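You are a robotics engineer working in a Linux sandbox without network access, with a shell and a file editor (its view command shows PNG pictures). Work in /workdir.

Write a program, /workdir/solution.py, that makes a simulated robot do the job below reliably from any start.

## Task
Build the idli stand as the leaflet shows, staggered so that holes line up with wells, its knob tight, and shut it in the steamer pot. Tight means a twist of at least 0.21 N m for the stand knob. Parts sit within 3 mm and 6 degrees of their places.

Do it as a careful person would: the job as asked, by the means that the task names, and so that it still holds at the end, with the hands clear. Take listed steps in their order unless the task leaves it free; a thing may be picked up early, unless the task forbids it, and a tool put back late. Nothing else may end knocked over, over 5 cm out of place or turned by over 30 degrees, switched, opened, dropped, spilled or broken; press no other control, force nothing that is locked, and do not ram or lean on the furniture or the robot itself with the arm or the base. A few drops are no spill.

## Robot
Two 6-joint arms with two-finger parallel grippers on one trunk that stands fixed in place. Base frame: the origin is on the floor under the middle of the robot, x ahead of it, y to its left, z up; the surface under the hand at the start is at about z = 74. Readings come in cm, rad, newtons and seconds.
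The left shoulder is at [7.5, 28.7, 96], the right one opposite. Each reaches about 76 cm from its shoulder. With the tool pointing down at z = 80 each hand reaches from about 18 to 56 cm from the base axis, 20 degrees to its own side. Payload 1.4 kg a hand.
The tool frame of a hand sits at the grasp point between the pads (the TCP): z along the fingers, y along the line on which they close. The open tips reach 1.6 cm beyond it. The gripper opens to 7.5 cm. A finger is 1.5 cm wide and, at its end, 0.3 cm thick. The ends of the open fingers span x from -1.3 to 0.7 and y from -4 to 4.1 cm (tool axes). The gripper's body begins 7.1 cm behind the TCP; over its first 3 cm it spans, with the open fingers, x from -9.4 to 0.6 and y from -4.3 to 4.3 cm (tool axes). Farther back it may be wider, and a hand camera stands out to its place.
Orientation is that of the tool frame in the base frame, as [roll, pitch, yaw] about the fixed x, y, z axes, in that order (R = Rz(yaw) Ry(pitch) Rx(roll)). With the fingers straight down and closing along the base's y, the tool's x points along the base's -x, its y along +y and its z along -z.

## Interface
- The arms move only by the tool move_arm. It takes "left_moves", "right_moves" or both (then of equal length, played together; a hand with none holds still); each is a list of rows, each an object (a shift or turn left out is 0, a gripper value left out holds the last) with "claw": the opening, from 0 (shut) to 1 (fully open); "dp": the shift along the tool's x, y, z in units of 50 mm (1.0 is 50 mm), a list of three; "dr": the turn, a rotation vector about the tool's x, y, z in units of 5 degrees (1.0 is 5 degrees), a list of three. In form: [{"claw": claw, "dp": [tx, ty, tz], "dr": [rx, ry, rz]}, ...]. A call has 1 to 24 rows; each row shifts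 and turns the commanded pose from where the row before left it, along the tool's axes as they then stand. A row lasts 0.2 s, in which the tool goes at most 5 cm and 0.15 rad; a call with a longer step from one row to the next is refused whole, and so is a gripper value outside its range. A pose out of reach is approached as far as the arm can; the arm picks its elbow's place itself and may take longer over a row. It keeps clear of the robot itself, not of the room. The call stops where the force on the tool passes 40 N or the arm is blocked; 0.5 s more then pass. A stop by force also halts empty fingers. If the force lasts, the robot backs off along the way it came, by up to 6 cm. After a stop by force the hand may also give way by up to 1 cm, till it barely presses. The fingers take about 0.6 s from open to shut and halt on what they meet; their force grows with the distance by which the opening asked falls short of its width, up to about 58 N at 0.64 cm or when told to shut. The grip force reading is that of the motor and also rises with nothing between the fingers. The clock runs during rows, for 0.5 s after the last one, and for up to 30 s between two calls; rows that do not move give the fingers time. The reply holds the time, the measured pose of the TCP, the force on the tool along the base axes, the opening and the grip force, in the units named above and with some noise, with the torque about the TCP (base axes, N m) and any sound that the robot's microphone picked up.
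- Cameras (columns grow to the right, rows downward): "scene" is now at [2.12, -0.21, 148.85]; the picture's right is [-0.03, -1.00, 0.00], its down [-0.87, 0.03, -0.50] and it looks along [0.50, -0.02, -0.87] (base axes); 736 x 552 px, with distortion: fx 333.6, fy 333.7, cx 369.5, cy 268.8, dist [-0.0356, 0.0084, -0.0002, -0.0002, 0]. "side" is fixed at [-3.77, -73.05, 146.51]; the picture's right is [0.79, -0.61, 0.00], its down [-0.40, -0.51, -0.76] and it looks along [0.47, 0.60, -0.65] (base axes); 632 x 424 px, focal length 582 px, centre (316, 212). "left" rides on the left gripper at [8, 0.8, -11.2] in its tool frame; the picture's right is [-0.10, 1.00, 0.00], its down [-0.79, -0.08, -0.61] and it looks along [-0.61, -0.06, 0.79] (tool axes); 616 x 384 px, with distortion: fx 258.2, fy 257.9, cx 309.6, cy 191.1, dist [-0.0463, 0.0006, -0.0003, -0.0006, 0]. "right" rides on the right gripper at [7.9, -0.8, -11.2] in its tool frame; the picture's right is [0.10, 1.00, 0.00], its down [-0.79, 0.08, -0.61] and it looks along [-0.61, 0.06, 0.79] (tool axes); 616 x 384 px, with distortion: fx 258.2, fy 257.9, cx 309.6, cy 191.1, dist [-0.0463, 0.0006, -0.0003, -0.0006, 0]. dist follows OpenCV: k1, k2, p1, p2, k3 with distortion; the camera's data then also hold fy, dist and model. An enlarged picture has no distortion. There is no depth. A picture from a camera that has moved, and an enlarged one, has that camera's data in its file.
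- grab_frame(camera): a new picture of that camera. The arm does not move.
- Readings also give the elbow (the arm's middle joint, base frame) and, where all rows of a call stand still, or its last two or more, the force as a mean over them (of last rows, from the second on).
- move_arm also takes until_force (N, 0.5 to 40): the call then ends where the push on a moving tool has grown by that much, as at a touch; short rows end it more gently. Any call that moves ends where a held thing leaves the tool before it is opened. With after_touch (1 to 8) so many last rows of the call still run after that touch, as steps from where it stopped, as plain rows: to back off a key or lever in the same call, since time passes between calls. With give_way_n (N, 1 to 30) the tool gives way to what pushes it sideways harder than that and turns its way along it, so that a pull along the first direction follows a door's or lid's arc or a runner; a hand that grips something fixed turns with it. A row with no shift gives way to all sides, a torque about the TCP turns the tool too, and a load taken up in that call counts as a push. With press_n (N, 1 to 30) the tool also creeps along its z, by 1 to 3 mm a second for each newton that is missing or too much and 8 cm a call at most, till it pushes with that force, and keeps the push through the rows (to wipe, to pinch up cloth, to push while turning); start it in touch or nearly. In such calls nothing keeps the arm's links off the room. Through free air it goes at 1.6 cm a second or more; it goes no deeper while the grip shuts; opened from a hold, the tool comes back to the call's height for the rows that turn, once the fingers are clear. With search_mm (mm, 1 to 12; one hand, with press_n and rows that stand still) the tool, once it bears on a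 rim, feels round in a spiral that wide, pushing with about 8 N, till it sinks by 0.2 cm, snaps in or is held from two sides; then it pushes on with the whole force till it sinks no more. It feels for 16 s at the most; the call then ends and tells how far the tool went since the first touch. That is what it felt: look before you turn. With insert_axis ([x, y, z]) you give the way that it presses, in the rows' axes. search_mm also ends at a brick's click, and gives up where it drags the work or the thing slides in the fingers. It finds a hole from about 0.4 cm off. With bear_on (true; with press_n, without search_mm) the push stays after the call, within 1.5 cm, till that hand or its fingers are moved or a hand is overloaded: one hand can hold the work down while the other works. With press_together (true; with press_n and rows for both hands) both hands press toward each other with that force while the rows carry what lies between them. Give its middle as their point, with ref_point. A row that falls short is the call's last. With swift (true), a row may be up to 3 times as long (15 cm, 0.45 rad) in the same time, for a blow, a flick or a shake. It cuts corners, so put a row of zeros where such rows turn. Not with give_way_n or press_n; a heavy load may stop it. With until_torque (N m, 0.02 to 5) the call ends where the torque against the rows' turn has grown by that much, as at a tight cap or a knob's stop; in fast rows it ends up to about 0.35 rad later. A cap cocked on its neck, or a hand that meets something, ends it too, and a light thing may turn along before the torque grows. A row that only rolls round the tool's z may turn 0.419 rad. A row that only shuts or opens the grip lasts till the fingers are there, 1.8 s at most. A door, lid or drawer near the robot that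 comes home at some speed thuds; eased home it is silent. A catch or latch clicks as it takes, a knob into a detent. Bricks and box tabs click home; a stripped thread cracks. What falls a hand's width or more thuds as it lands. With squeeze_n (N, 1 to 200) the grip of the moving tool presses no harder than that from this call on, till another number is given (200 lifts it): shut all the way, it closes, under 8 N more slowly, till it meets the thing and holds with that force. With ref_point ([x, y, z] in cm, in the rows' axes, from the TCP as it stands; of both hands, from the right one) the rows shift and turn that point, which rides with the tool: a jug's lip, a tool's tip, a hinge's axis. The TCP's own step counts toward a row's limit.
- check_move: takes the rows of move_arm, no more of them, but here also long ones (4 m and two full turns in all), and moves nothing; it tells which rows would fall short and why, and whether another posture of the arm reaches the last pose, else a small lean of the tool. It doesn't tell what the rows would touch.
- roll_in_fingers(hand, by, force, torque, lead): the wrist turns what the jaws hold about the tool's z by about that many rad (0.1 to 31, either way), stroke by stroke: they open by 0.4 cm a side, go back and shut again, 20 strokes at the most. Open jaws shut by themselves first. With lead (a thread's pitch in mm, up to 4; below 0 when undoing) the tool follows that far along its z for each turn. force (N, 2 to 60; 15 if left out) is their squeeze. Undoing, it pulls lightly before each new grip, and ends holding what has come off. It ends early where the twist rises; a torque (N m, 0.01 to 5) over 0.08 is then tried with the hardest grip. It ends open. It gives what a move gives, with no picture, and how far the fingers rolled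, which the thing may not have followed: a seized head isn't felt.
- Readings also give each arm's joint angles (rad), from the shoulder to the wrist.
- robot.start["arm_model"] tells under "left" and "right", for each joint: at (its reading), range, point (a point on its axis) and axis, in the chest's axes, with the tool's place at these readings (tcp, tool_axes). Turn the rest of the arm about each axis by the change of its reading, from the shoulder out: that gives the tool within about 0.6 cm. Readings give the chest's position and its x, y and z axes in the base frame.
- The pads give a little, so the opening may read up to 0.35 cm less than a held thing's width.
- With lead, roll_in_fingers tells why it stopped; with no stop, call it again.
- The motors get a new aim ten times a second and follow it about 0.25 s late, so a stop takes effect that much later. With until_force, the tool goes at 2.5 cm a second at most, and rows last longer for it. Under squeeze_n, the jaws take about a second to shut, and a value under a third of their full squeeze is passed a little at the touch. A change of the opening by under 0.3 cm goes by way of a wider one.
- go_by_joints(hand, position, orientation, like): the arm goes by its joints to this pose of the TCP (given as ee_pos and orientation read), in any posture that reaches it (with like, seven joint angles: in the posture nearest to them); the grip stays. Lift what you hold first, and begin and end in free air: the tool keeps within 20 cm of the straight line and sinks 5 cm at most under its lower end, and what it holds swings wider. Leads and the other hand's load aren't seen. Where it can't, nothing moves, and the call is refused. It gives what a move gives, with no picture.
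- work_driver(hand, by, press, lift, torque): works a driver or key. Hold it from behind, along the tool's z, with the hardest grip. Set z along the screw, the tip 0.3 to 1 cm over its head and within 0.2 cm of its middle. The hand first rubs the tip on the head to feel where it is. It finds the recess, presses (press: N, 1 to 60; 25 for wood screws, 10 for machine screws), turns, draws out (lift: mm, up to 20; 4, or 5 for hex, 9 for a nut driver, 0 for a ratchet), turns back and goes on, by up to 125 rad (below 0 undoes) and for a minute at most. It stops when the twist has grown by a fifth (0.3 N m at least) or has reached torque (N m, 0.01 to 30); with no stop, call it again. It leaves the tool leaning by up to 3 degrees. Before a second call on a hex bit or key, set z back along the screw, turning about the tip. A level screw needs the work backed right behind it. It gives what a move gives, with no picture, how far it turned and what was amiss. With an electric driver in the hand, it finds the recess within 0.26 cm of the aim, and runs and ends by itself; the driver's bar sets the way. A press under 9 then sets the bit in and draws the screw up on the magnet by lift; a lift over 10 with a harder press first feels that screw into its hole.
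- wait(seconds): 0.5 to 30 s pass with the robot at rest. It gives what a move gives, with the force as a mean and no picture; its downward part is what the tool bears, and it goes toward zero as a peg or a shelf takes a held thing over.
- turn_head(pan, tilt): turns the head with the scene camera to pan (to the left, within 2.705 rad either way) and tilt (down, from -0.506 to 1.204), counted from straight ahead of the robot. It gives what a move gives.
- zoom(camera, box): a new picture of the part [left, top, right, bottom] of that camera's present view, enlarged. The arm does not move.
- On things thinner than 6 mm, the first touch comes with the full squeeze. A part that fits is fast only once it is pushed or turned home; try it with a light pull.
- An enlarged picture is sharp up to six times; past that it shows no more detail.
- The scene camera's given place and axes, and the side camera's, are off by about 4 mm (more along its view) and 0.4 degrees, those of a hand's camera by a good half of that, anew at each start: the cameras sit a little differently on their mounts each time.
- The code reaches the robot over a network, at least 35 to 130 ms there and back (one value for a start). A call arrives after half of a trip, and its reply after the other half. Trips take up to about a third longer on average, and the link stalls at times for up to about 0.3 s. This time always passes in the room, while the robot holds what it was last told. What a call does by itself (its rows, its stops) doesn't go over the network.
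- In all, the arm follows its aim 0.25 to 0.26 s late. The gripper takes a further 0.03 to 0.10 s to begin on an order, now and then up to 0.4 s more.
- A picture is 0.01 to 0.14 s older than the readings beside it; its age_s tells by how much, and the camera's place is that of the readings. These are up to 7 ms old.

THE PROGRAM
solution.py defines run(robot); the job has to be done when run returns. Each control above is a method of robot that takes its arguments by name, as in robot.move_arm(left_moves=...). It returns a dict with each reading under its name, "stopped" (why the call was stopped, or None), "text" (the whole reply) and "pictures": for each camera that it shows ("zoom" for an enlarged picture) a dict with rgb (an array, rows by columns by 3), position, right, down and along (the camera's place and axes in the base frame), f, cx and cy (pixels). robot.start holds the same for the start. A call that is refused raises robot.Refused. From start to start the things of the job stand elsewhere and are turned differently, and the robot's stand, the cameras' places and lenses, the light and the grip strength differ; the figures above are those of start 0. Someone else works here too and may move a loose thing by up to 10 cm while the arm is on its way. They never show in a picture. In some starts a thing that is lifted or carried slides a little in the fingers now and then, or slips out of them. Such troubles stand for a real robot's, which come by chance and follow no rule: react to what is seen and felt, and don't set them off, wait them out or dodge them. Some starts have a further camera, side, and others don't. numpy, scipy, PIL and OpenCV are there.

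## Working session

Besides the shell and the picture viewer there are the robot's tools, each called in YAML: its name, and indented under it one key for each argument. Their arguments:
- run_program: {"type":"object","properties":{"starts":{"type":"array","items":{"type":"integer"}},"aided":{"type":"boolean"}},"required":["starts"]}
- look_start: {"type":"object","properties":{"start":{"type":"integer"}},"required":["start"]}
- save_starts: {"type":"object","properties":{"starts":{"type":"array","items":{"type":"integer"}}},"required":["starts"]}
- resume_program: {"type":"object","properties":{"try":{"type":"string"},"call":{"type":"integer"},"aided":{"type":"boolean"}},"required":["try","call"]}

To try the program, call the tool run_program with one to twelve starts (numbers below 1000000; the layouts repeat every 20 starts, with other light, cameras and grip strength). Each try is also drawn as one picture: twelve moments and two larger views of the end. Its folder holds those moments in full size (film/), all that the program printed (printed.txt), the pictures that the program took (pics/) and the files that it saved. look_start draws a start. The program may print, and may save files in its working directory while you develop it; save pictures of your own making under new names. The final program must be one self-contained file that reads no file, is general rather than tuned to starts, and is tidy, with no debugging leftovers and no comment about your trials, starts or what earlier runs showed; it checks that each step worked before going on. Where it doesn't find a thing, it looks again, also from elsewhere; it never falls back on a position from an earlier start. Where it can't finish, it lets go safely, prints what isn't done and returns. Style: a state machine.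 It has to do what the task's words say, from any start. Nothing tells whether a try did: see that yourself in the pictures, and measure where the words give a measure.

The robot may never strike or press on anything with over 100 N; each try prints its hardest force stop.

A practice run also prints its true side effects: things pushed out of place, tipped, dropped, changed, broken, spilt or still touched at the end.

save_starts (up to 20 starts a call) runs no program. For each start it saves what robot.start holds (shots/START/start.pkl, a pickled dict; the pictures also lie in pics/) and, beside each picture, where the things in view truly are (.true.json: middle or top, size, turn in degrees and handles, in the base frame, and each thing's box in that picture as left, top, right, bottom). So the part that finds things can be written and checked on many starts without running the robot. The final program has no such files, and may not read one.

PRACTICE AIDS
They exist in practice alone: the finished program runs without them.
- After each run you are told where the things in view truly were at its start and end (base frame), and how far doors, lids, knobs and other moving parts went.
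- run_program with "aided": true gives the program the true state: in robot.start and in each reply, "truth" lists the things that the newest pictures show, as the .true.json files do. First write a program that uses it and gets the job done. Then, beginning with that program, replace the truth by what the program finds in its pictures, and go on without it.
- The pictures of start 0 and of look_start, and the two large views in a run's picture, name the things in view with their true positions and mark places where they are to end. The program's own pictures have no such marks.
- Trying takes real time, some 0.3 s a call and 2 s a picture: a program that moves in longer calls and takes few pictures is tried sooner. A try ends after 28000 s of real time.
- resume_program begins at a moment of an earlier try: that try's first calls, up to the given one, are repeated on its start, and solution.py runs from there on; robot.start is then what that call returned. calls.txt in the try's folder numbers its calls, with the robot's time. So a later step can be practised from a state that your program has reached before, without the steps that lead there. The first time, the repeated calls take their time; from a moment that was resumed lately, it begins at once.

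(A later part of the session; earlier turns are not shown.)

```bash
cd /workdir; cat src/c_things.py src/d_arm.py src/e_plan.py
```

```text
# ---------------------------------------------------------------- the things

def ring(radius, z, count=12):
    angles = np.arange(count) * 2 * np.pi / count
    return np.column_stack([radius * np.cos(angles), radius * np.sin(angles), np.full(count, float(z))])


class Kind:
    """A round part. Heights count from its foot, a plate's from the top of its sheet.

    body lists (radius, top) of upright cylinders that enclose it, hull the (radius, height) of
    rings that lead when it is carried. The fingers' tips take it at grip, where it is width thick.
    """

    def __init__(self, name, body, hull=(), grip=0.0, width=0.0, squeeze=0.0, weight=0.0):
        self.name, self.body, self.grip, self.width = name, body, grip, width
        self.squeeze, self.weight = squeeze, weight
        self.hull = np.vstack([np.zeros((0, 3))] + [ring(r, z, 20 if r > 2 else 4) for r, z in hull])
        self.radius = body[0][0]
        self.opening = width + 1.5


ROD_TOP = 16.3
COLLAR_TOP = 1.6
SPACER_HEIGHT = 2.0
HUB_TOP = 1.2
HUB_FOOT = -0.1
PLATE_FOOT = -1.1
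KNOB_HEIGHT = 3.3
POT_RIM = 15.5
LID_TOP = 7.7

SPACER = Kind("spacer", [(0.8, SPACER_HEIGHT)], [(0.8, 0)], 0.8, 1.6, 30, 0.2)
PLATE = Kind("plate", [(7.65, 0.2), (0.9, HUB_TOP)], [(7.65, -0.3), (6.0, PLATE_FOOT)], 0.3, 1.8, 50, 1.5)
KNOB = Kind("knob", [(1.5, KNOB_HEIGHT)], [(1.0, 0)], 2.1, 3.0, 40, 0.2)
STAND = Kind("stand", [(5.6, 1.0), (1.0, COLLAR_TOP), (0.9, ROD_TOP)], [(5.6, 0)], ROD_TOP - 1.0, 0.6, 58, 1.2)
LID = Kind("lid", [(9.1, 1.6), (7.5, 3.2), (5.0, 4.7), (1.7, LID_TOP + 0.3)], [(9.1, 0)], 6.0, 3.2, 50, 1.0)
POT = Kind("pot", [(9.1, POT_RIM), (12.0, POT_RIM - 1.5)])


class Thing:
    def __init__(self, kind, pose):
        self.kind, self.pose = kind, pose

    @property
    def p(self):
        return self.pose.p

    def cylinders(self):
        return [(self.p[0], self.p[1], radius, self.p[2] + top) for radius, top in self.kind.body]


# ---------------------------------------------------------------- the arms

FULL_OPENING = 7.5
STIFFNESS = np.array([8000, 8000, 8000, 4000, 1000, 1000])  # N cm to the rad
TIP = np.array([0.7, 0.0, 1.6])  # between the fingers' foremost corners, in the TCP's frame

# Joint offsets, base shift, camera shift, camera turn and the give of four joints under gravity.
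ERROR_MEAN = np.r_[np.zeros(15), np.array([0.2, 0.3, 0.5, 0.1]) * DEG]
ERROR_SIGMA = np.r_[np.array([0.7, 1, 1, 4, 3, 4]) * DEG, 1.5, 1, 1, [0.3] * 3,
                    [0.3 * DEG] * 3, np.array([0.2, 0.5, 0.4, 0.3]) * DEG]


class Arm:
    """One arm with its gripper and camera. Poses given to it are those of the fingers' tip."""

    def __init__(self, robot, side):
        self.robot, self.side = robot, side
        start = robot.start
        axis = start["arm_model"][side]["point"][0]
        self.base = np.array([axis[0], axis[1], 0.0]) + start["chest position"]
        self.error = ERROR_MEAN.copy()
        self.tip = TIP.copy()
        self.take_readings(start)
        self.aim, self.goal = self.reading, self.pose
        self.trim = np.zeros(6)
        self.weight = 0.0
        self.mount = self.reading.inverse() @ picture_pose(start["pictures"][side])
        self.lens = View(start["pictures"][side], Pose(np.zeros(3)))

    def take_readings(self, reply):
        turn = Rotation.from_euler("xyz", reply[self.side + "_orientation"])
        self.reading = Pose(reply[self.side + "_ee_pos"], turn.as_matrix())
        self.opening = reply[self.side + "_gripper_width"]
        self.force = np.array(reply[self.side + "_force"])
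        self.torque = np.array(reply[self.side + "_wrist_torque"])
        self.stopped = reply["stopped"] or ("out of reach" if "out of reach" in reply["text"] else None)

    # From the motors' readings to true poses and back.

    @staticmethod
    def joint_errors(q, error):
        fore = q[1] + q[2]
        hand = np.sin(fore + q[3]) * np.cos(q[4])
        elbow = 0.98 * np.sin(fore) - 0.24 * np.cos(fore) + 0.3 * hand
        loads = np.array([1.3 * np.sin(q[1]) + elbow, elbow, hand, np.sin(q[4])])
        return error[:6] + np.r_[0, loads * error[15:], 0]

    def true_tcp(self, reading, error):
        q = arm_joints(self.base, reading)
        return arm_frames(self.base + error[6:9], q + self.joint_errors(q, error))[-1]

    def true_mount(self, error):
        return self.mount.nudged(error[9:15])

    def camera_pose(self, reading, error):
        return self.true_tcp(reading, error) @ self.true_mount(error)

    def joints_for(self, pose):
        """The motors' angles that bring the tip to a pose."""
        q = arm_joints(self.base + self.error[6:9], pose @ Pose(-self.tip))
        return q - self.joint_errors(q - self.error[:6], self.error)

    def margin(self, pose):
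        """How far the nearest joint stays from its end at a pose; below 0 out of reach."""
        q = self.joints_for(pose)
        return min((q - JOINT_LOW).min(), (JOINT_HIGH - q).min())

    @property
    def pose(self):
        return self.true_tcp(self.reading, self.error) @ Pose(self.tip)

    @property
    def eye(self):
        """The camera's pose in the tip's frame."""
        return Pose(-self.tip) @ self.true_mount(self.error)

    # Moving.

    def aim_for(self, pose):
        """The command for a pose, led by as much as the soft joints give under the load."""
        q = self.joints_for(pose.nudged(self.trim))
        shoulder, elbow, pitch, wrist, tcp = arm_frames(self.base, q)
        hinges = [(shoulder, 1), (elbow, 1), (pitch, 1), (pitch, 0), (wrist, 2)]
        lift = [np.cross(frame.R[:, axis], tcp.apply(self.tip) - frame.p)[2] for frame, axis in hinges]
        return arm_frames(self.base, q + self.weight * np.r_[0, lift] / STIFFNESS)[-1]

    def rows_through(self, aims):
        steps = [last.inverse() @ aim for last, aim in zip([self.aim] + aims, aims)]
        return [{"dp": (step.p / 5).tolist(), "dr": (to_rotvec(step.R) / (5 * DEG)).tolist()} for step in steps]

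    def allows(self, poses):
        """Asks the robot whether the arm can pass through the poses."""
        rows = self.rows_through([self.aim_for(pose) for pose in poses])
        return "fall short" not in self.robot.check_move(**{self.side + "_moves": rows})["text"]

    def send(self, rows, **options):
        self.take_readings(self.robot.move_arm(**{self.side + "_moves": rows}, **options))
        if self.stopped:
            self.aim, self.goal, self.trim = self.reading, self.pose, np.zeros(6)
        return not self.stopped

    def follow(self, poses, opening=None, **options):
        """Passes through the poses, one to a row; tells whether it came through unstopped."""
        aims = []
        for pose in poses:
            last = aims[-1] if aims else self.aim
            twist = self.aim_for(pose).twist_from(last)
            count = int(max(np.linalg.norm(twist[:3]) / 4.8, np.linalg.norm(twist[3:]) / 0.145)) + 1
            aims += [last.nudged(twist * (k + 1) / count) for k in range(count)]
        self.goal = poses[-1]
        for first in range(0, len(aims), 24):
            rows = self.rows_through(aims[first:first + 24])
            self.aim = aims[first:first + 24][-1]
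            if opening is not None:
                rows[0]["claw"] = opening / FULL_OPENING
            if not self.send(rows, **options):
                return False
        return True

    def slide(self, to, speed=8.0, **options):
        """Goes straight to a pose, at a speed in cm a second."""
        twist = to.twist_from(self.goal)
        length = max(np.linalg.norm(twist[:3]), 25 * np.linalg.norm(twist[3:]))
        count = int(length / (0.2 * speed)) + 1
        return self.follow([self.goal.nudged(twist * (k + 1) / count) for k in range(count)], **options)

    @property
    def lag(self):
        """The twist from where the tip is to where it should be."""
        return self.goal.twist_from(self.pose)

    def settle(self, within=0.05, tries=4):
        """In free air, leads the command by what the joints fall short, till the tip is at its goal."""
        for _ in range(tries):
            if np.linalg.norm(self.lag[:3]) < within:
                break
            self.trim = self.trim + np.clip(0.8 * self.lag, -1.5, 1.5)
            self.follow([self.goal] * 2)

    def bear(self, weight, steps=4):
        """Takes up a weight in newtons where the hand is; below 0 it presses down."""
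        for self.weight in np.linspace(self.weight, weight, steps + 1)[1:]:
            self.follow([self.goal])

    def rest(self, rows=2):
        self.send([{}] * rows)

    def grip(self, opening, **options):
        self.send([{"claw": min(opening / FULL_OPENING, 1.0)}, {}, {}], **options)

    # Looking.

    def look(self, point=None, radius=None):
        """The camera's whole view, or an enlarged one of a ball about a point."""
        self.lens.pose = self.camera_pose(self.reading, self.error)
        picture = take_picture(self.robot, self.side, self.lens, point, radius)
        self.reading = picture_pose(picture) @ self.mount.inverse()
        return View(picture, self.camera_pose(self.reading, self.error))

    def calibrate(self, sightings):
        """Fits the arm's errors to pairs of a reading and the camera's true pose."""
        noise = np.r_[[0.1] * 3, [0.15 * DEG] * 3]

        def misfit(error):
            misses = [self.camera_pose(reading, error).twist_from(seen) / noise for reading, seen in sightings]
            return np.r_[np.concatenate(misses), (error - ERROR_MEAN) / ERROR_SIGMA]

        fit = least_squares(misfit, self.error, x_scale=ERROR_SIGMA, loss="soft_l1", f_scale=2.0)
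        self.error = fit.x
        self.goal = self.true_tcp(self.aim, self.error) @ Pose(self.tip)
        return np.abs(fit.fun[:6 * len(sightings)]).reshape(-1, 6).max(1)


def take_picture(robot, camera, lens, point=None, radius=None):
    if point is None:
        return robot.grab_frame(camera=camera)["pictures"][camera]
    half = np.clip(radius * lens.scale(point), lens.size[1] / 12, lens.size[1] / 2) * lens.size / lens.size[1]
    middle = np.clip(lens.project(point), half, lens.size - half)
    box = np.r_[middle - half, middle + half]
    return robot.zoom(camera=camera, box=[int(round(v)) for v in box])["pictures"]["zoom"]


class Head:
    """The scene camera; level is the correction that its given pose needs."""

    def __init__(self, robot):
        self.robot = robot
        self.level = Pose(np.zeros(3))
        self.lens = View(robot.start["pictures"]["scene"], picture_pose(robot.start["pictures"]["scene"]))

    def look(self, point=None, radius=None):
        picture = take_picture(self.robot, "scene", self.lens, point, radius)
        view = View(picture, self.level @ picture_pose(picture))
        if point is None:
            self.lens = view
        return view

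    def correct(self, by):
        self.level = by @ self.level
        self.lens.pose = by @ self.lens.pose


# ---------------------------------------------------------------- planning

PLATFORM_FRONT, PLATFORM_TOP = 16.5, 90.0
ROD_ROOM = 7.8  # from the fingers' tip to the gripper's body
TILTS = np.array([-14, -4, 6, 16, 25, 33, 40, 47]) * DEG
SWINGS = np.arange(-120, 121, 12) * DEG


def hand_balls(opening):
    """The hand as balls (x, y, z, radius) in the frame of the fingers' tip."""
    balls = []
    for depth in (0.2, 1.0, 2.0, 3.3, 5.0, 6.8, 8.7):
        radius = 0.15 + 0.11 * depth
        for x in np.linspace(-radius, radius - 1.0 - depth, 2 + int(depth / 2)):
            balls += [(x, side * (opening / 2 + radius), -depth, radius) for side in (-1, 1)]
    balls += [(x, y, -10.2, 1.7) for x in (-1.4, -3.8, -6.2, -8.6) for y in (-2.9, 0, 2.9)]
    balls += [(x, 0, -13.6, 1.3) for x in (-0.5, 1.5, 3.5, 5.5)]
    return np.array(balls + [(7.9, 0, -13.6, 2.2), (-5.1, 0, -14.5, 3.6), (-5.1, 0, -18.2, 4.5)])


def grasp_pose(point, azimuth, tilt):
    """The tip's pose that brings the pads round an upright axis, reaching down to a point on it."""
    back = 0.55 * (np.cos(tilt) - np.sin(tilt))
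    return Pose(point - back * heading(azimuth) + max(-np.sin(tilt) - 0.1, 0) * UP, hand_axes(azimuth, tilt))


def stance(arm, pose):
    """A pose as reach, bearing and height from the arm's base, swing against that bearing and tilt."""
    offset = pose.p - arm.base
    azimuth = bearing(pose.R[:, 1]) - np.pi / 2
    return np.array([flat(offset), bearing(offset), pose.p[2], wrap(azimuth - bearing(offset)),
                     np.arctan2(pose.R[:, 2] @ heading(azimuth), -pose.R[2, 2])])


def pose_at(arm, reach, direction, height, swing, tilt):
    return Pose(np.r_[(arm.base + reach * heading(direction))[:2], height], hand_axes(direction + swing, tilt))


class Room:
    """What stands in the way: upright cylinders (x, y, radius, top) and, behind them, a leaning wall."""

    def __init__(self, cylinders, back):
        self.cylinders = np.array(list(cylinders) + [(6, y, 8.0, 101) for y in (-30, 30)], float)
        self.back = back

    def gap(self, points, radii=0.0):
        """The least distance from the balls to anything."""
        out = flat(points[:, None, :2] - self.cylinders[:, :2]) - self.cylinders[:, 2]
        over = points[:, None, 2] - self.cylinders[:, 3]
        platform = np.column_stack([points[:, 0] - PLATFORM_FRONT, points[:, 2] - PLATFORM_TOP])
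        out, over = np.c_[out, platform[:, 0]], np.c_[over, platform[:, 1]]
        gaps = np.where((out > 0) & (over > 0), np.hypot(out, over), np.maximum(out, over)).min(1)
        wall = self.back + 0.3 * (points[:, 2] - TABLE) - points[:, 0]
        return (np.minimum(gaps, wall) - radii).min()

    def clearance(self, arm, pose, balls, load=None):
        """The least gap of the arm at a pose and of its load, points in the tip's frame."""
        _, elbow, pitch, _, _ = arm_frames(arm.base + arm.error[6:9], arm_joints(arm.base, pose @ Pose(-TIP)))
        points = np.vstack([pose.apply(balls[:, :3]), np.linspace(pitch.p, elbow.p, 5)[:3]])
        radii = np.r_[balls[:, 3], 5.5, 4.5, 4.5]
        bulky = radii > 1.2
        floor = (points[bulky, 2] - radii[bulky]).min() - TABLE - 0.8
        gap = min(floor, self.gap(points, radii))
        return gap if load is None else min(gap, self.gap(pose.apply(load)))

    def cost(self, arm, poses, balls, load=None):
        """How awkward the worst of the poses is; infinite where one can't be taken."""
        margin = min(arm.margin(pose) for pose in poses)
        if margin < 0.06:
            return np.inf
        gap = min(self.clearance(arm, pose, balls, load) for pose in poses)
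        if gap < 0.15:
            return np.inf
        return 6 * max(0.35 - margin, 0) + 1.5 * max(1.6 - gap, 0) ** 2 + 0.25 * stance(arm, poses[0])[3] ** 2

    def route(self, arm, start, end, balls, load=None, speed=20.0):
        """Poses, one to a row, that lead clear of everything from one pose to another, or None."""
        first, last = stance(arm, start), stance(arm, end)
        needed = [min(self.clearance(arm, pose, balls, load) - 0.1, 2.0) for pose in (start, end)]
        lowest = max(first[2], last[2])
        for height in [lowest] + [z for z in (87, 94, 98, 103, 108, 112) if z > lowest]:
            for inward in (0, 3, 7):
                corners = [first, first.copy(), last.copy(), last]
                for corner in corners[1:3]:
                    corner[2] = height
                    corner[0] += np.clip(42 - corner[0], -inward, inward)
                path = []
                for a, b in zip(corners, corners[1:]):
                    count = int(np.ceil(np.linalg.norm((b - a) * [1, 40, 1, 15, 25]) / 1.5))
                    path += [pose_at(arm, *(a + (b - a) * (k + 1) / count)) for k in range(count)]
                if all(arm.margin(pose) > 0.02 and self.clearance(arm, pose, balls, load) > min(
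                        2.0, *(gap + 0.15 * flat(pose.p - tip.p) for gap, tip in zip(needed, (start, end))))
                       for pose in path[:-1]):
                    return paced(path[:-1] + [end], start, speed)
        return None


def paced(path, start, speed):
    """Thins a path of small steps out to rows, starting and ending gently."""
    path = [start] + path
    steps = np.array([b.twist_from(a) for a, b in zip(path, path[1:])])
    lengths = np.maximum(np.linalg.norm(steps[:, :3], axis=1), 25 * np.linalg.norm(steps[:, 3:], axis=1))
    marks = np.r_[0, np.cumsum(lengths + 1e-6)]
    rows, done = [], 0.0
    while done < marks[-1]:
        done = min(done + min(0.2 * speed, 0.8 + 0.7 * done, 0.8 + 0.4 * (marks[-1] - done)), marks[-1])
        k = min(np.searchsorted(marks, done) - 1, len(steps) - 1)
        rows.append(path[k].nudged(steps[k] * (done - marks[k]) / (marks[k + 1] - marks[k])))
    return rows
```

```bash
cd /workdir; cat tools/data.py tools/dev.py tools/e8.py tools/build.sh tools/lib.py
```

```text
exec(open('/workdir/tools/lib.py').read())
STARTS=[20,21,23,25,26,28,32,35]
def load(s): return pickle.load(open(f'/workdir/runs/017_start{s}/data.pkl','rb'))
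def view_of(d,by=None):
    rgb=cv2.imdecode(d['png'],1) if 'png' in d else d['rgb']
    pose=Pose(d['p'],d['R'])
    return View(dict(rgb=rgb,f=d['f'],fy=d['fy'],cx=d['cx'],cy=d['cy'],dist=d['dist']),pose if by is None else by@pose)
def level_of(D):
    l=[d for d in D if d['tag']=='level'][0]; return Pose(l['p'],l['R'])
def sheet(ims,cols,w,out,labels=None):
    o=[]
    for i,im in enumerate(ims):
        im=np.clip(im,0,255).astype(np.uint8)
        if im.ndim==2: im=np.dstack([im]*3)
        s=w/im.shape[1]; im=cv2.resize(np.ascontiguousarray(im[...,::-1]),(w,int(im.shape[0]*s)),interpolation=cv2.INTER_AREA if s<1 else cv2.INTER_CUBIC)
        if labels: cv2.putText(im,str(labels[i]),(4,16),0,0.5,(0,255,255),1)
        o.append(im)
    rows=[]
    for i in range(0,len(o),cols):
        g=o[i:i+cols]; h=max(a.shape[0] for a in g); R=np.zeros((h,w*cols,3),np.uint8)
        for j,a in enumerate(g): R[:a.shape[0],j*w:j*w+w]=a
        rows.append(R)
    cv2.imwrite(out,np.vstack(rows))
def draw(v,outline,pose,im=None,col=(0,255,0),k=1):
    im=v.rgb.copy() if im is None else im
    for x,y in outline.in_picture(v,pose)[1]: cv2.circle(im,(int(round((x+.5)*k*8-4)),int(round((y+.5)*k*8-4))),10,col,-1,cv2.LINE_AA,3)
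    return im
def crop(v,outline,poses,pad=1.25):
    px=outline.in_picture(v,poses[-1])[1]; c=(px.min(0)+px.max(0))/2; h=(px.max(0)-px.min(0)).max()/2*pad; k=480/(2*h)
    M=np.array([[k,0,240-k*c[0]],[0,k,240-k*c[1]]]); im=cv2.warpAffine(v.rgb,M,(480,480),flags=cv2.INTER_CUBIC)
    im=np.clip(im,0,255).astype(np.uint8)
    for pose,col in zip(poses[::-1],[(0,255,0),(255,0,255)]):
        for x,y in outline.in_picture(v,pose)[1]@M[:,:2].T+M[:,2]: cv2.circle(im,(int(round(x*8)),int(round(y*8))),9,col,-1,cv2.LINE_AA,3)
    return im[::-1,::-1] if v.pose.R[2,1]>0 else im
def best_level(s): return Pose(*pickle.load(open('/workdir/v/levels.pkl','rb'))[s])
HOLES=np.array([r*heading((a+k)*DEG) for k in (0,120,240) for r,a in [(4.0,0),(5.2,-8),(5.2,8),(6.4,-14),(6.4,0),(6.4,14)]])
import pickle, builtins
np.set_printoptions(precision=2,suppress=True,linewidth=200)
_log=open('log.txt','w')
def log(*a): builtins.print(*a,file=_log,flush=True)
HOLES=np.array([r*heading((a+k)*DEG) for k in (0,120,240) for r,a in [(4.0,0),(5.2,-8),(5.2,8),(6.4,-14),(6.4,0),(6.4,14)]])
class Spy:
    def __init__(s,robot): s.r=robot; s.start=robot.start; s.Refused=robot.Refused; s.last=robot.start; s.n=0; s.truth=robot.start.get('truth')
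    def __getattr__(s,name):
        def call(**kw):
            s.n+=1; s.last=getattr(s.r,name)(**kw)
            if s.last.get('pictures') and 'truth' in s.last: s.truth=s.last['truth']
            extra=[l for l in s.last['text'].split('\n') if not l.startswith(('left_','right_','left joints','right joints','chest','head','time','stops so far'))]
            if name not in ('zoom','grab_frame','check_move') and (s.last.get('stopped') or extra): log('  !',s.n,name,s.last.get('stopped'),extra)
            if name=='move_arm' and ARMS: JL.append([(x.side,arm_joints(x.base,x.aim),np.array(s.last[x.side+'_joint angles']),x.weight,np.array(s.last[x.side+'_force'])) for x in ARMS if x.side+'_moves' in kw][0])
            return s.last
        return call
def show(a,tag=''):
    log(a.robot.n,tag,a.side,a.pose.p,'miss',a.lag/[1,1,1,DEG,DEG,DEG],'F',a.force,'T',a.torque,'w',a.opening,a.stopped)
def arc(a,p,az,tilt,**kw):
    to=Pose(p,hand_axes(az,tilt)); s=a.goal; tw=to.twist_from(s)
    m=min(a.margin(s.nudged(tw*k/10)) for k in range(1,11))
    if m<0: log('MARGIN',m,p,az,tilt)
    return a.slide(to,speed=kw.pop('speed',18),**kw)
def truth(robot,name): return [t for t in robot.truth if t['name']==name]
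def park(a):
    sg=np.sign(a.base[1]); 
    if a.goal.p[1]*sg<20: arc(a,[33,24*sg,100],0,30*DEG)
    arc(a,[20,52*sg,100],sg*50*DEG,20*DEG)
def setup(robot):
    robot=Spy(robot); L,R=Arm(robot,'left'),Arm(robot,'right'); H=Head(robot); ARMS.extend([L,R])
    park(L); park(R); H.look(); T=robot.truth; P=[]
    for t in truth(robot,'idli plate'):
        v=H.look(t['centre'],9.5); p,u=fit_spots(v,Pose(t['centre'],rot_z((t['yaw']+30)*DEG)),HOLES,np.array([1,1,1,.05,.05,.05]),50); P.append((p,t))
    E=np.array([p.p for p,t in P]); X=np.array([[*t['centre'][:2],75.5] for p,t in P])
    r=Rotation.align_vectors(X-X.mean(0),E-E.mean(0))[0].as_matrix(); by=Pose(X.mean(0)-r@E.mean(0),r); H.correct(by)
    marks=np.vstack([(by@p).apply(HOLES) for p,t in P]); C=X
    for a in (L,R):
        sg=np.sign(a.base[1]); arc(a,[33,24*sg,100],0,30*DEG); cand=[]
        for x,y,daz,tilt in itertools.product(range(24,58,8),range(0,45,8) if sg>0 else range(-12,16,8),(-30,0,30),(0,20,40)):
            p=np.array([x,y,95.]); az=bearing(C.mean(0)-p)+daz*DEG; q=Pose(p,hand_axes(az,tilt*DEG))
            if a.margin(q)<0.3 or flat(p-a.base)<26 or abs(wrap(az-bearing(p-a.base)))>1.6: continue
            d=(q@a.eye).local(C); u=d[:,:2]/d[:,2:]; vis=(d[:,2]>0)&(u[:,1]<-0.2)&(u[:,1]>-0.65)&(abs(u[:,0])<1)
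            if vis.sum()>=2: cand.append((a.joints_for(q)*[2,2,1,1,2,1],p,az,tilt*DEG,C[vis].mean(0)))
        Q=np.array([c[0] for c in cand]); pick=[int(np.argmin(np.linalg.norm(Q-Q.mean(0),axis=1)))]
        while len(pick)<7: pick.append(int(np.argmax(np.linalg.norm(Q[:,None]-Q[pick],axis=2).min(1))))
        S=[]; m=None
        for i in sorted(pick,key=lambda i:Q[i,5]):
            _,p,az,tilt,c=cand[i]; arc(a,p,az,tilt); a.rest(); v=a.look(c,12)
            pivot=Pose(v.pose.p); w,u=fit_spots(v,pivot,pivot.local(marks),np.array([2,2,2,.1,.1,.1]),0.15*v.focal[0])
            if u.sum()>=18: S.append((a.reading,pivot@w.inverse()@v.pose)); m=a.calibrate(S)
            log(a.side,'cal',u.sum(),m)
        log(a.side,a.error/np.r_[[DEG]*6,[1]*6,[DEG]*7])
        tips=a.look(a.pose.p,4.0); KEEP.append((a.side,'tips',tips,a.pose,a.opening))
        park(a)
    return robot,L,R,H,T
KEEP=[]; ARMS=[]; JL=[]
def dump():
    pickle.dump(JL,open('joints.pkl','wb'))
    pickle.dump([[ (dict(rgb=x.rgb.astype(np.uint8),f=x.focal[0],fy=x.focal[1],cx=x.centre[0],cy=x.centre[1],dist=x.dist,p=x.pose.p,R=x.pose.R) if isinstance(x,View) else dict(p=x.p,R=x.R) if isinstance(x,Pose) else x) for x in k] for k in KEEP],open('keep.pkl','wb'))
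def run(robot):
    try: go(robot)
    finally: dump()
NAMES={'idli stand':STAND,'spacer sleeve':SPACER,'idli plate':PLATE,'stand knob':KNOB,'steamer lid':LID,'steamer pot':POT}
def things(robot,H):
    H.look(); out=[]
    for t in robot.truth:
        k=NAMES.get(t['name'])
        if k: out.append(Thing(k,Pose([*t['centre'][:2],t['foot_top_z'][1]-HUB_TOP if k is PLATE else t['foot_top_z'][0]],rot_z(t['yaw']*DEG))))
    return out
def room(TH,*without): return Room([c for t in TH if t not in without for c in t.cylinders()],[t for t in TH if t.kind is POT][0].p[0]+12)
def travel(a,rm,end,w,load=None,speed=20,**kw):
    a.trim=np.zeros(6); path=rm.route(a,a.goal,end,hand_balls(w),load,speed); assert path,'no route'; assert a.follow(path,**kw),a.stopped
def best_az(rm,arms,tilts,points,w,fn=None):
    c=[]
    for a in arms:
        for t in tilts:
            for s in SWINGS:
                az=bearing(points[0]-a.base)+s; c.append((rm.cost(a,[grasp_pose(p,az,t) for p in points],hand_balls(w)),a.side,t,az))
    return sorted(x for x in c if x[0]<99)
def go(robot):
    robot,L,R,H,T=setup(robot); A={'left':L,'right':R}
    def brief(n,f=lambda t:True): return [(t['centre'],t['yaw'],t['tilt'],t['foot_top_z']) for t in truth(robot,n) if f(t)]
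    def pick(a,th,az,t,TH,tag,grip=None,weight=None):
        k=th.kind; g=grasp_pose(th.p+(grip or k.grip)*UP,az,t); travel(a,room(TH),g.shifted(3*UP),k.opening,opening=k.opening); a.settle(); a.slide(g,4); a.settle(); show(a,tag+' at'); KEEP.append((tag+' at',a.look(g.p,3),a.pose))
        a.grip(0,squeeze_n=k.squeeze); show(a,tag+' shut'); held=a.pose.inverse()@th.pose; a.bear(weight or k.weight,2); show(a,'borne'); a.slide(g.shifted(3*UP),4); show(a,tag+' up'); KEEP.append((tag+' held',a.look(a.pose.p,9 if k in(PLATE,LID,STAND) else 3),a.pose)); return held
    def home(a,TH):
        a.weight=0; sg=np.sign(a.base[1]); travel(a,room(TH),Pose([20,52*sg,100],hand_axes(sg*50*DEG,20*DEG)),a.opening,speed=24)
    seat=TABLE+COLLAR_TOP; yaw=None
    for k in [SPACER,PLATE]*4+[KNOB]:
        TH=things(robot,H); st=[t for t in TH if t.kind is STAND][0]; S=st.p; on=[t for t in TH if flat(t.p-S)<1]; c=[]
        foot=HUB_FOOT if k is PLATE else 0; over=S+(ROD_TOP+1-foot+k.grip)*UP; tipseat=seat-foot+k.grip
        for th in [t for t in TH if t.kind is k and t not in on]:
            for c1,side,t,az in best_az(room(TH,th),[L,R],TILTS,[th.p+k.grip*UP,th.p+(3+k.grip)*UP],k.opening):
                a=A[side]; low=max(tipseat,TABLE+ROD_TOP-ROD_ROOM/np.cos(t)+0.5); b=bearing(S-a.base)
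                az1=b if k is not PLATE or yaw is None else b+wrap(yaw+60*DEG-th.pose.yaw+az-b,120*DEG)
                c2=room(TH,th,st).cost(a,[grasp_pose(over+UP,az1,t),grasp_pose(np.r_[S[:2],low],az1,t)],hand_balls(k.opening))
                c.append((c1+c2-(20 if k is SPACER and flat(th.p-S)<13 and th.p[0]>S[0] else 0)+(low-tipseat)+(3*abs(t-16*DEG) if k is KNOB else 0),len(c),th,a,t,az,az1,low))
        cost,_,th,a,t,az,az1,low=min(c); tag='%s%.0f'%(k.name,seat); log(tag,th.p,a.side,'cost',cost,'tilt',t/DEG,'swing',(az-bearing(th.p-a.base))/DEG,(az1-bearing(S-a.base))/DEG,'drop',low-tipseat)
        held=pick(a,th,az,t,TH,tag); g=grasp_pose(over,az1,t); travel(a,room(TH,th),g.shifted(1.2*UP),k.width,held.apply(k.hull),speed=12); show(a,'arrived'); a.slide(g,4); a.settle()
        h=[t for t in things(robot,H) if t.kind is k and t.p[2]>89.5]; log('over',[x.p-S for x in h])
        if h: a.slide(g.shifted(np.r_[(S-h[0].p)[:2],0])); a.settle()
        KEEP.append((tag+' over',a.look(g.p-UP,3),a.pose))
        if k is KNOB: break
        a.slide(a.goal.shifted(-2.5*UP),2); show(a,'in'); a.slide(a.goal.shifted((low-a.pose.p[2])*UP),4); show(a,'low')
        a.grip(k.opening); show(a,'open'); a.weight=0; a.slide(a.goal.shifted((93-a.goal.p[2])*UP),8); home(a,[t for t in TH if t is not th])
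        h=[t for t in things(robot,H) if t.kind is k and flat(t.p-S)<1]; h=max(h,key=lambda t:t.p[2]); near=lambda t:flat(np.array(t['centre'])-S)<1
        log(tag,'ON',brief('idli plate',near),brief('spacer sleeve',near),brief('idli stand')); KEEP.append((tag+' on',H.look(S+10*UP,11)))
        seat=h.p[2]+(HUB_TOP if k is PLATE else SPACER_HEIGHT)
        if k is PLATE: yaw=h.pose.yaw
    for i in range(8):
        a.slide(a.goal.shifted(-0.4*UP),2); show(a,'knob down'); H.look(); log(brief('stand knob'))
        if a.lag[2]<-0.7: break
    KEEP.append(('knob on',a.look(a.pose.p-UP,3),a.pose)); a.rest()
    pickle.dump(dict(n=robot.n,S=S,side=a.side,level=(H.level.p,H.level.R),arms={x.side:(x.error,x.aim.p,x.aim.R,x.goal.p,x.goal.R,x.trim,x.weight) for x in (L,R)}),open('state.pkl','wb'))
#!/bin/bash
cd /workdir; cat src/*.py "$@" > solution.py; python3 -m py_compile solution.py && rm -rf __pycache__
import sys,pickle,glob,json,numpy as np
exec(''.join(open(f).read() for f in sorted(glob.glob('/workdir/src/*.py'))))
np.set_printoptions(precision=2,suppress=True,linewidth=200)
```

```bash
cd /workdir; cat tools/e9.py tools/e11.py tools/e12.py; ls v | head -100
```

```text
def go(robot):
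    robot,L,R,H=revive(robot); a=R; S=np.array([46.4,-4.0,0])
    def st():
        H.look(); f=lambda n:[(t['centre'],t['yaw'],t['tilt']) for t in truth(robot,n)]
        log('   knob',f('stand knob'),'stand',f('idli stand'),'plates',[t['yaw'] for t in sorted(truth(robot,'idli plate'),key=lambda t:t['centre'][2])])
    z=a.pose.p[2]; b=bearing(S-a.base); t=25*DEG
    def at(s): return grasp_pose(np.r_[S[:2],z],b+s*DEG,t)
    def sweep(s0,s1,step=7,**kw): return a.follow([at(s) for s in np.linspace(s0,s1,int(abs(s1-s0)/step)+2)[1:]],**kw)
    a.trim[:]=0; sweep(0,-45); show(a,'turned'); st()
    for k in range(26):
        a.grip(4.2); sweep(-45,45,8); a.settle(0.1,2); a.grip(0,squeeze_n=40); show(a,'grip'); ok=sweep(45,-45,until_torque=0.3); show(a,'turned'); st()
        z=truth(robot,'stand knob')[0]['centre'][2]+0.2
        if not ok: break
    KEEP.append(('knob',a.look(a.pose.p-UP,3),a.pose)); a.rest(); save(robot,L,R,H,S=S)
exec_e8=1
def go(robot):
    robot,L,R,H=revive(robot); a=R; S=np.array([46.7,-4.4,0])
    def brief(n): return [(t['centre'],t['yaw'],t['tilt']) for t in truth(robot,n)]
    z=90.6; b=bearing(S-a.base); t=25*DEG
    def at(s): return grasp_pose(np.r_[S[:2],z],b+s*DEG,t)
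    def sweep(s0,s1,step=7,**kw): return a.follow([at(s) for s in np.linspace(s0,s1,int(abs(s1-s0)/step)+2)[1:]],**kw)
    a.grip(4.4); a.trim[:]=0; sweep(-45,30,8); a.settle(); a.grip(0,squeeze_n=58); a.bear(-20,3)
    for s in (20,10,0,-10,-20): sweep(s+10,s,2.5); show(a,'tight')
    a.bear(0,2); a.grip(4.4); a.slide(a.goal.shifted(4*UP)); TH=things(robot,H); log(brief('stand knob'),brief('idli plate'))
    knob=[t for t in TH if t.kind is KNOB][0]; pot=[t for t in TH if t.kind is POT][0]; lid=[t for t in TH if t.kind is LID][0]; S=np.r_[knob.p[:2],TABLE]
    rm=Room([(*pot.p[:2],9.1,89.5),(*S[:2],7.65,87.8)]+lid.cylinders(),63); t=50*DEG; gz=knob.p[2]+2.0
    g=grasp_pose(np.r_[S[:2],gz],bearing(S-a.base),t); travel(a,rm,g.shifted(3*UP),4.5,opening=4.5); a.settle(); a.slide(g,3); a.settle(); KEEP.append(('at',a.look(g.p,9),a.pose)); a.grip(0,squeeze_n=58); show(a,'shut')
    for w in (4,8,11): a.bear(w,1); show(a,'bear %d'%w)
    a.slide(g.shifted(2*UP),3); show(a,'up2'); H.look(); log(brief('stand knob'),brief('idli plate')[:1]); KEEP.append(('up2',a.look(),a.pose))
    top=g.shifted(17.3*UP); log('margin',a.margin(top)); a.slide(top,6); show(a,'top'); a.settle(); show(a,'top'); H.look(); log(brief('stand knob'),brief('idli stand'))
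    P=np.r_[pot.p[:2],gz+17.3]; g2=grasp_pose(P,bearing(P-a.base),t); log('margin',a.margin(g2)); a.slide(g2,6); a.settle(); show(a,'over'); H.look(); log(brief('stand knob'),brief('idli stand'),brief('idli plate'),pot.p); KEEP.append(('over',H.look(P-12*UP,16),a.pose)); KEEP.append(('over hand',a.look(),a.pose))
    for dz in (5,10,14,16,17,17.6,18.2):
        a.slide(g2.shifted(-dz*UP),5); show(a,'down'); H.look(); log(brief('stand knob'))
        if dz==14: KEEP.append(('in',H.look(P-19*UP,12),a.pose)); KEEP.append(('in hand',a.look(),a.pose)); a.settle()
    a.goal=a.goal.shifted(0.5*UP); a.bear(0,3); show(a,'set'); a.grip(4.5); a.slide(a.goal.shifted(5*UP)); rm=Room([(*pot.p[:2],9.1,89.5),(*pot.p[:2],1.5,93)]+lid.cylinders(),63)
    travel(a,rm,Pose([20,-52,100],hand_axes(-50*DEG,20*DEG)),4.5); H.look(); log('IN POT',brief('stand knob'),brief('idli plate'),brief('steamer pot'),[t['foot_top_z'] for t in truth(robot,'stand knob')]); KEEP.append(('in pot',H.look(pot.p+14*UP,13)))
    t=25*DEG; g=grasp_pose(lid.p+LID.grip*UP,bearing(lid.p-a.base),t); travel(a,rm,g.shifted(3*UP),5,opening=5); a.settle(); a.slide(g,3); a.settle(); KEEP.append(('lid at',a.look(),a.pose)); a.grip(0,squeeze_n=50); a.bear(1.6,1); held=a.pose.inverse()@lid.pose; a.slide(g.shifted(3*UP),4); show(a,'lid up')
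    g2=grasp_pose(pot.p+(POT_RIM+LID.grip)*UP,bearing(pot.p-a.base),t); rm=Room([(*pot.p[:2],9.1,89.5),(*pot.p[:2],1.5,93)],63); travel(a,rm,g2.shifted(5*UP),3.2,held.apply(LID.hull),speed=12); a.settle(); H.look(); log(brief('steamer lid')); KEEP.append(('lid over',a.look(),a.pose)); KEEP.append(('lid over',H.look(pot.p+18*UP,13)))
    for dz in (2,1,0.3,-0.4,-1.0,-1.6): a.slide(g2.shifted(dz*UP),3); show(a,'lid down'); H.look(); log(brief('steamer lid'))
    a.goal=Pose([*a.goal.p[:2],a.pose.p[2]],a.goal.R); a.bear(0,1); a.grip(5); a.slide(a.goal.shifted(4*UP)); travel(a,rm,Pose([20,-52,104],hand_axes(-50*DEG,20*DEG)),4.5); H.look(); log('END',brief('steamer lid'),[t['foot_top_z'] for t in truth(robot,'steamer lid')]); KEEP.append(('end',H.look(pot.p+14*UP,13)))
def run(robot):
    try: go(robot)
    finally: pickle.dump(D,open('data.pkl','wb'))
D=[]
def rec(tag,v,robot,**kw):
    D.append(dict(tag=tag,png=cv2.imencode('.png',v.rgb.astype(np.uint8))[1],f=v.focal[0],fy=v.focal[1],cx=v.centre[0],cy=v.centre[1],dist=v.dist,p=v.pose.p,R=v.pose.R,truth=robot.truth,**kw)); return v
def go(robot):
    robot=Spy(robot); L,R=Arm(robot,'left'),Arm(robot,'right'); H=Head(robot); robot.turn_head(pan=-0.05,tilt=1.05)
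    park(L); park(R); rec('scene',H.look(),robot); P=[]
    for y in (-38,-4,30): rec('tile',H.look(np.array([41,y,75.]),25),robot)
    H.look(); TH=things(robot,H); T=robot.truth
    for t in [t for t in T if t['name']=='idli plate']:
        v=rec('plate',H.look(t['centre'],9.5),robot,at=t['centre']); p,u=fit_spots(v,Pose(t['centre'],rot_z((t['yaw']+30)*DEG)),HOLES,np.array([1,1,1,.05,.05,.05]),50); P.append((p,t))
    for t in TH:
        if t.kind in (STAND,POT,LID,KNOB): rec(t.kind.name,H.look(t.p+{STAND:7,POT:13,LID:3,KNOB:2}[t.kind]*UP,{STAND:10,POT:13,LID:11,KNOB:3}[t.kind]),robot,at=t.p)
    E=np.array([p.p for p,t in P]); X=np.array([[*t['centre'][:2],t['centre'][2]] for p,t in P])
    r=Rotation.align_vectors(X-X.mean(0),E-E.mean(0))[0].as_matrix(); by=Pose(X.mean(0)-r@E.mean(0),r); H.correct(by); D.append(dict(tag='level',p=by.p,R=by.R,plates=[((by@p).p,(by@p).R) for p,t in P]))
    marks=np.vstack([(by@p).apply(HOLES) for p,t in P]); C=X
    for a in (L,R):
        sg=np.sign(a.base[1]); arc(a,[33,24*sg,100],0,30*DEG); cand=[]
        for x,y,daz,tilt in itertools.product(range(24,58,8),range(0,45,8) if sg>0 else range(-12,16,8),(-30,0,30),(0,20,40)):
            p=np.array([x,y,95.]); az=bearing(C.mean(0)-p)+daz*DEG; q=Pose(p,hand_axes(az,tilt*DEG))
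            if a.margin(q)<0.3 or flat(p-a.base)<26 or abs(wrap(az-bearing(p-a.base)))>1.6: continue
            d=(q@a.eye).local(C); u=d[:,:2]/d[:,2:]; vis=(d[:,2]>0)&(u[:,1]<-0.2)&(u[:,1]>-0.65)&(abs(u[:,0])<1)
            if vis.sum()>=2: cand.append((a.joints_for(q)*[2,2,1,1,2,1],p,az,tilt*DEG,C[vis].mean(0)))
        Q=np.array([c[0] for c in cand]); pick=[int(np.argmin(np.linalg.norm(Q-Q.mean(0),axis=1)))]
        while len(pick)<7: pick.append(int(np.argmax(np.linalg.norm(Q[:,None]-Q[pick],axis=2).min(1))))
        S=[]
        for i in sorted(pick,key=lambda i:Q[i,5]):
            _,p,az,tilt,c=cand[i]; arc(a,p,az,tilt); v=a.look(c,12); raw=a.camera_pose(a.reading,ERROR_MEAN)
            pivot=Pose(v.pose.p); w,u=fit_spots(v,pivot,pivot.local(marks),np.array([2,2,2,.1,.1,.1]),0.15*v.focal[0]); seen=pivot@w.inverse()@v.pose
            rec('cal',v,robot,side=a.side,reading=(a.reading.p,a.reading.R),raw=(raw.p,raw.R),seen=(seen.p,seen.R),n=u.sum())
            if u.sum()>=18: S.append((a.reading,seen)); a.calibrate(S)
        D.append(dict(tag='arm',side=a.side,error=a.error,mount=(a.mount.p,a.mount.R),base=a.base,n=len(S)))
        if len(S)>=4:
            rng=np.random.default_rng(int(robot.start['left_ee_pos'][0]*100))
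            for k in ([PLATE,STAND] if a is L else [SPACER,SPACER,KNOB,LID,STAND]):
                opts=[t for t in TH if t.kind is k]; th=opts[rng.integers(len(opts))]; top=th.p+(ROD_TOP+2 if k is STAND else k.grip)*UP; w=3.1 if k is STAND else k.opening
                c=[(room(TH,th).cost(a,[grasp_pose(top+dz*UP,az,t) for dz in (0,6.5)],hand_balls(w))+rng.uniform(0,1),t,az) for t in TILTS[2:] for az in bearing(top-a.base)+SWINGS[::2]]
                c0,t,az=min(c)
                if c0>4: continue
                g=grasp_pose(top,az,t); a.trim=np.zeros(6); path=room(TH).route(a,a.goal,g.shifted(6.5*UP),hand_balls(w))
                if not path: continue
                a.follow(path,opening=w); rad={PLATE:9,LID:10}.get(k,3)
                rec('hover',a.look(top-(2 if k is STAND else 0)*UP,rad),robot,kind=k.name,at=th.p,yaw=th.pose.yaw,tip=(a.pose.p,a.pose.R),w=a.opening,tilt=t)
                now=[np.array(x['centre']) for x in robot.truth if NAMES.get(x['name']) is k]
                if now and min(flat(x-th.p) for x in now)>0.4: log('MOVED',k.name); TH=things(robot,H); continue
                a.slide(g,8); rec('near',a.look(top-(2 if k is STAND else 0)*UP,rad),robot,kind=k.name,at=th.p,yaw=th.pose.yaw,tip=(a.pose.p,a.pose.R),w=a.opening,tilt=t); a.slide(g.shifted(6.5*UP),14)
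        a.follow(room(TH).route(a,a.goal,Pose([20,52*sg,100],hand_axes(sg*50*DEG,20*DEG)),hand_balls(a.opening)))
a.png
b.png
c.png
cal1.pkl
cal3.pkl
hand.pkl
levels.pkl
sheet0.png
sheet12.png
sheet16.png
sheet4.png
sheet8.png
src_old
t.png
t1.py
t2.png
t2.py
t3.py
t4.py
t5.py
t6.py
t7.py
t8.py
t9.py
```

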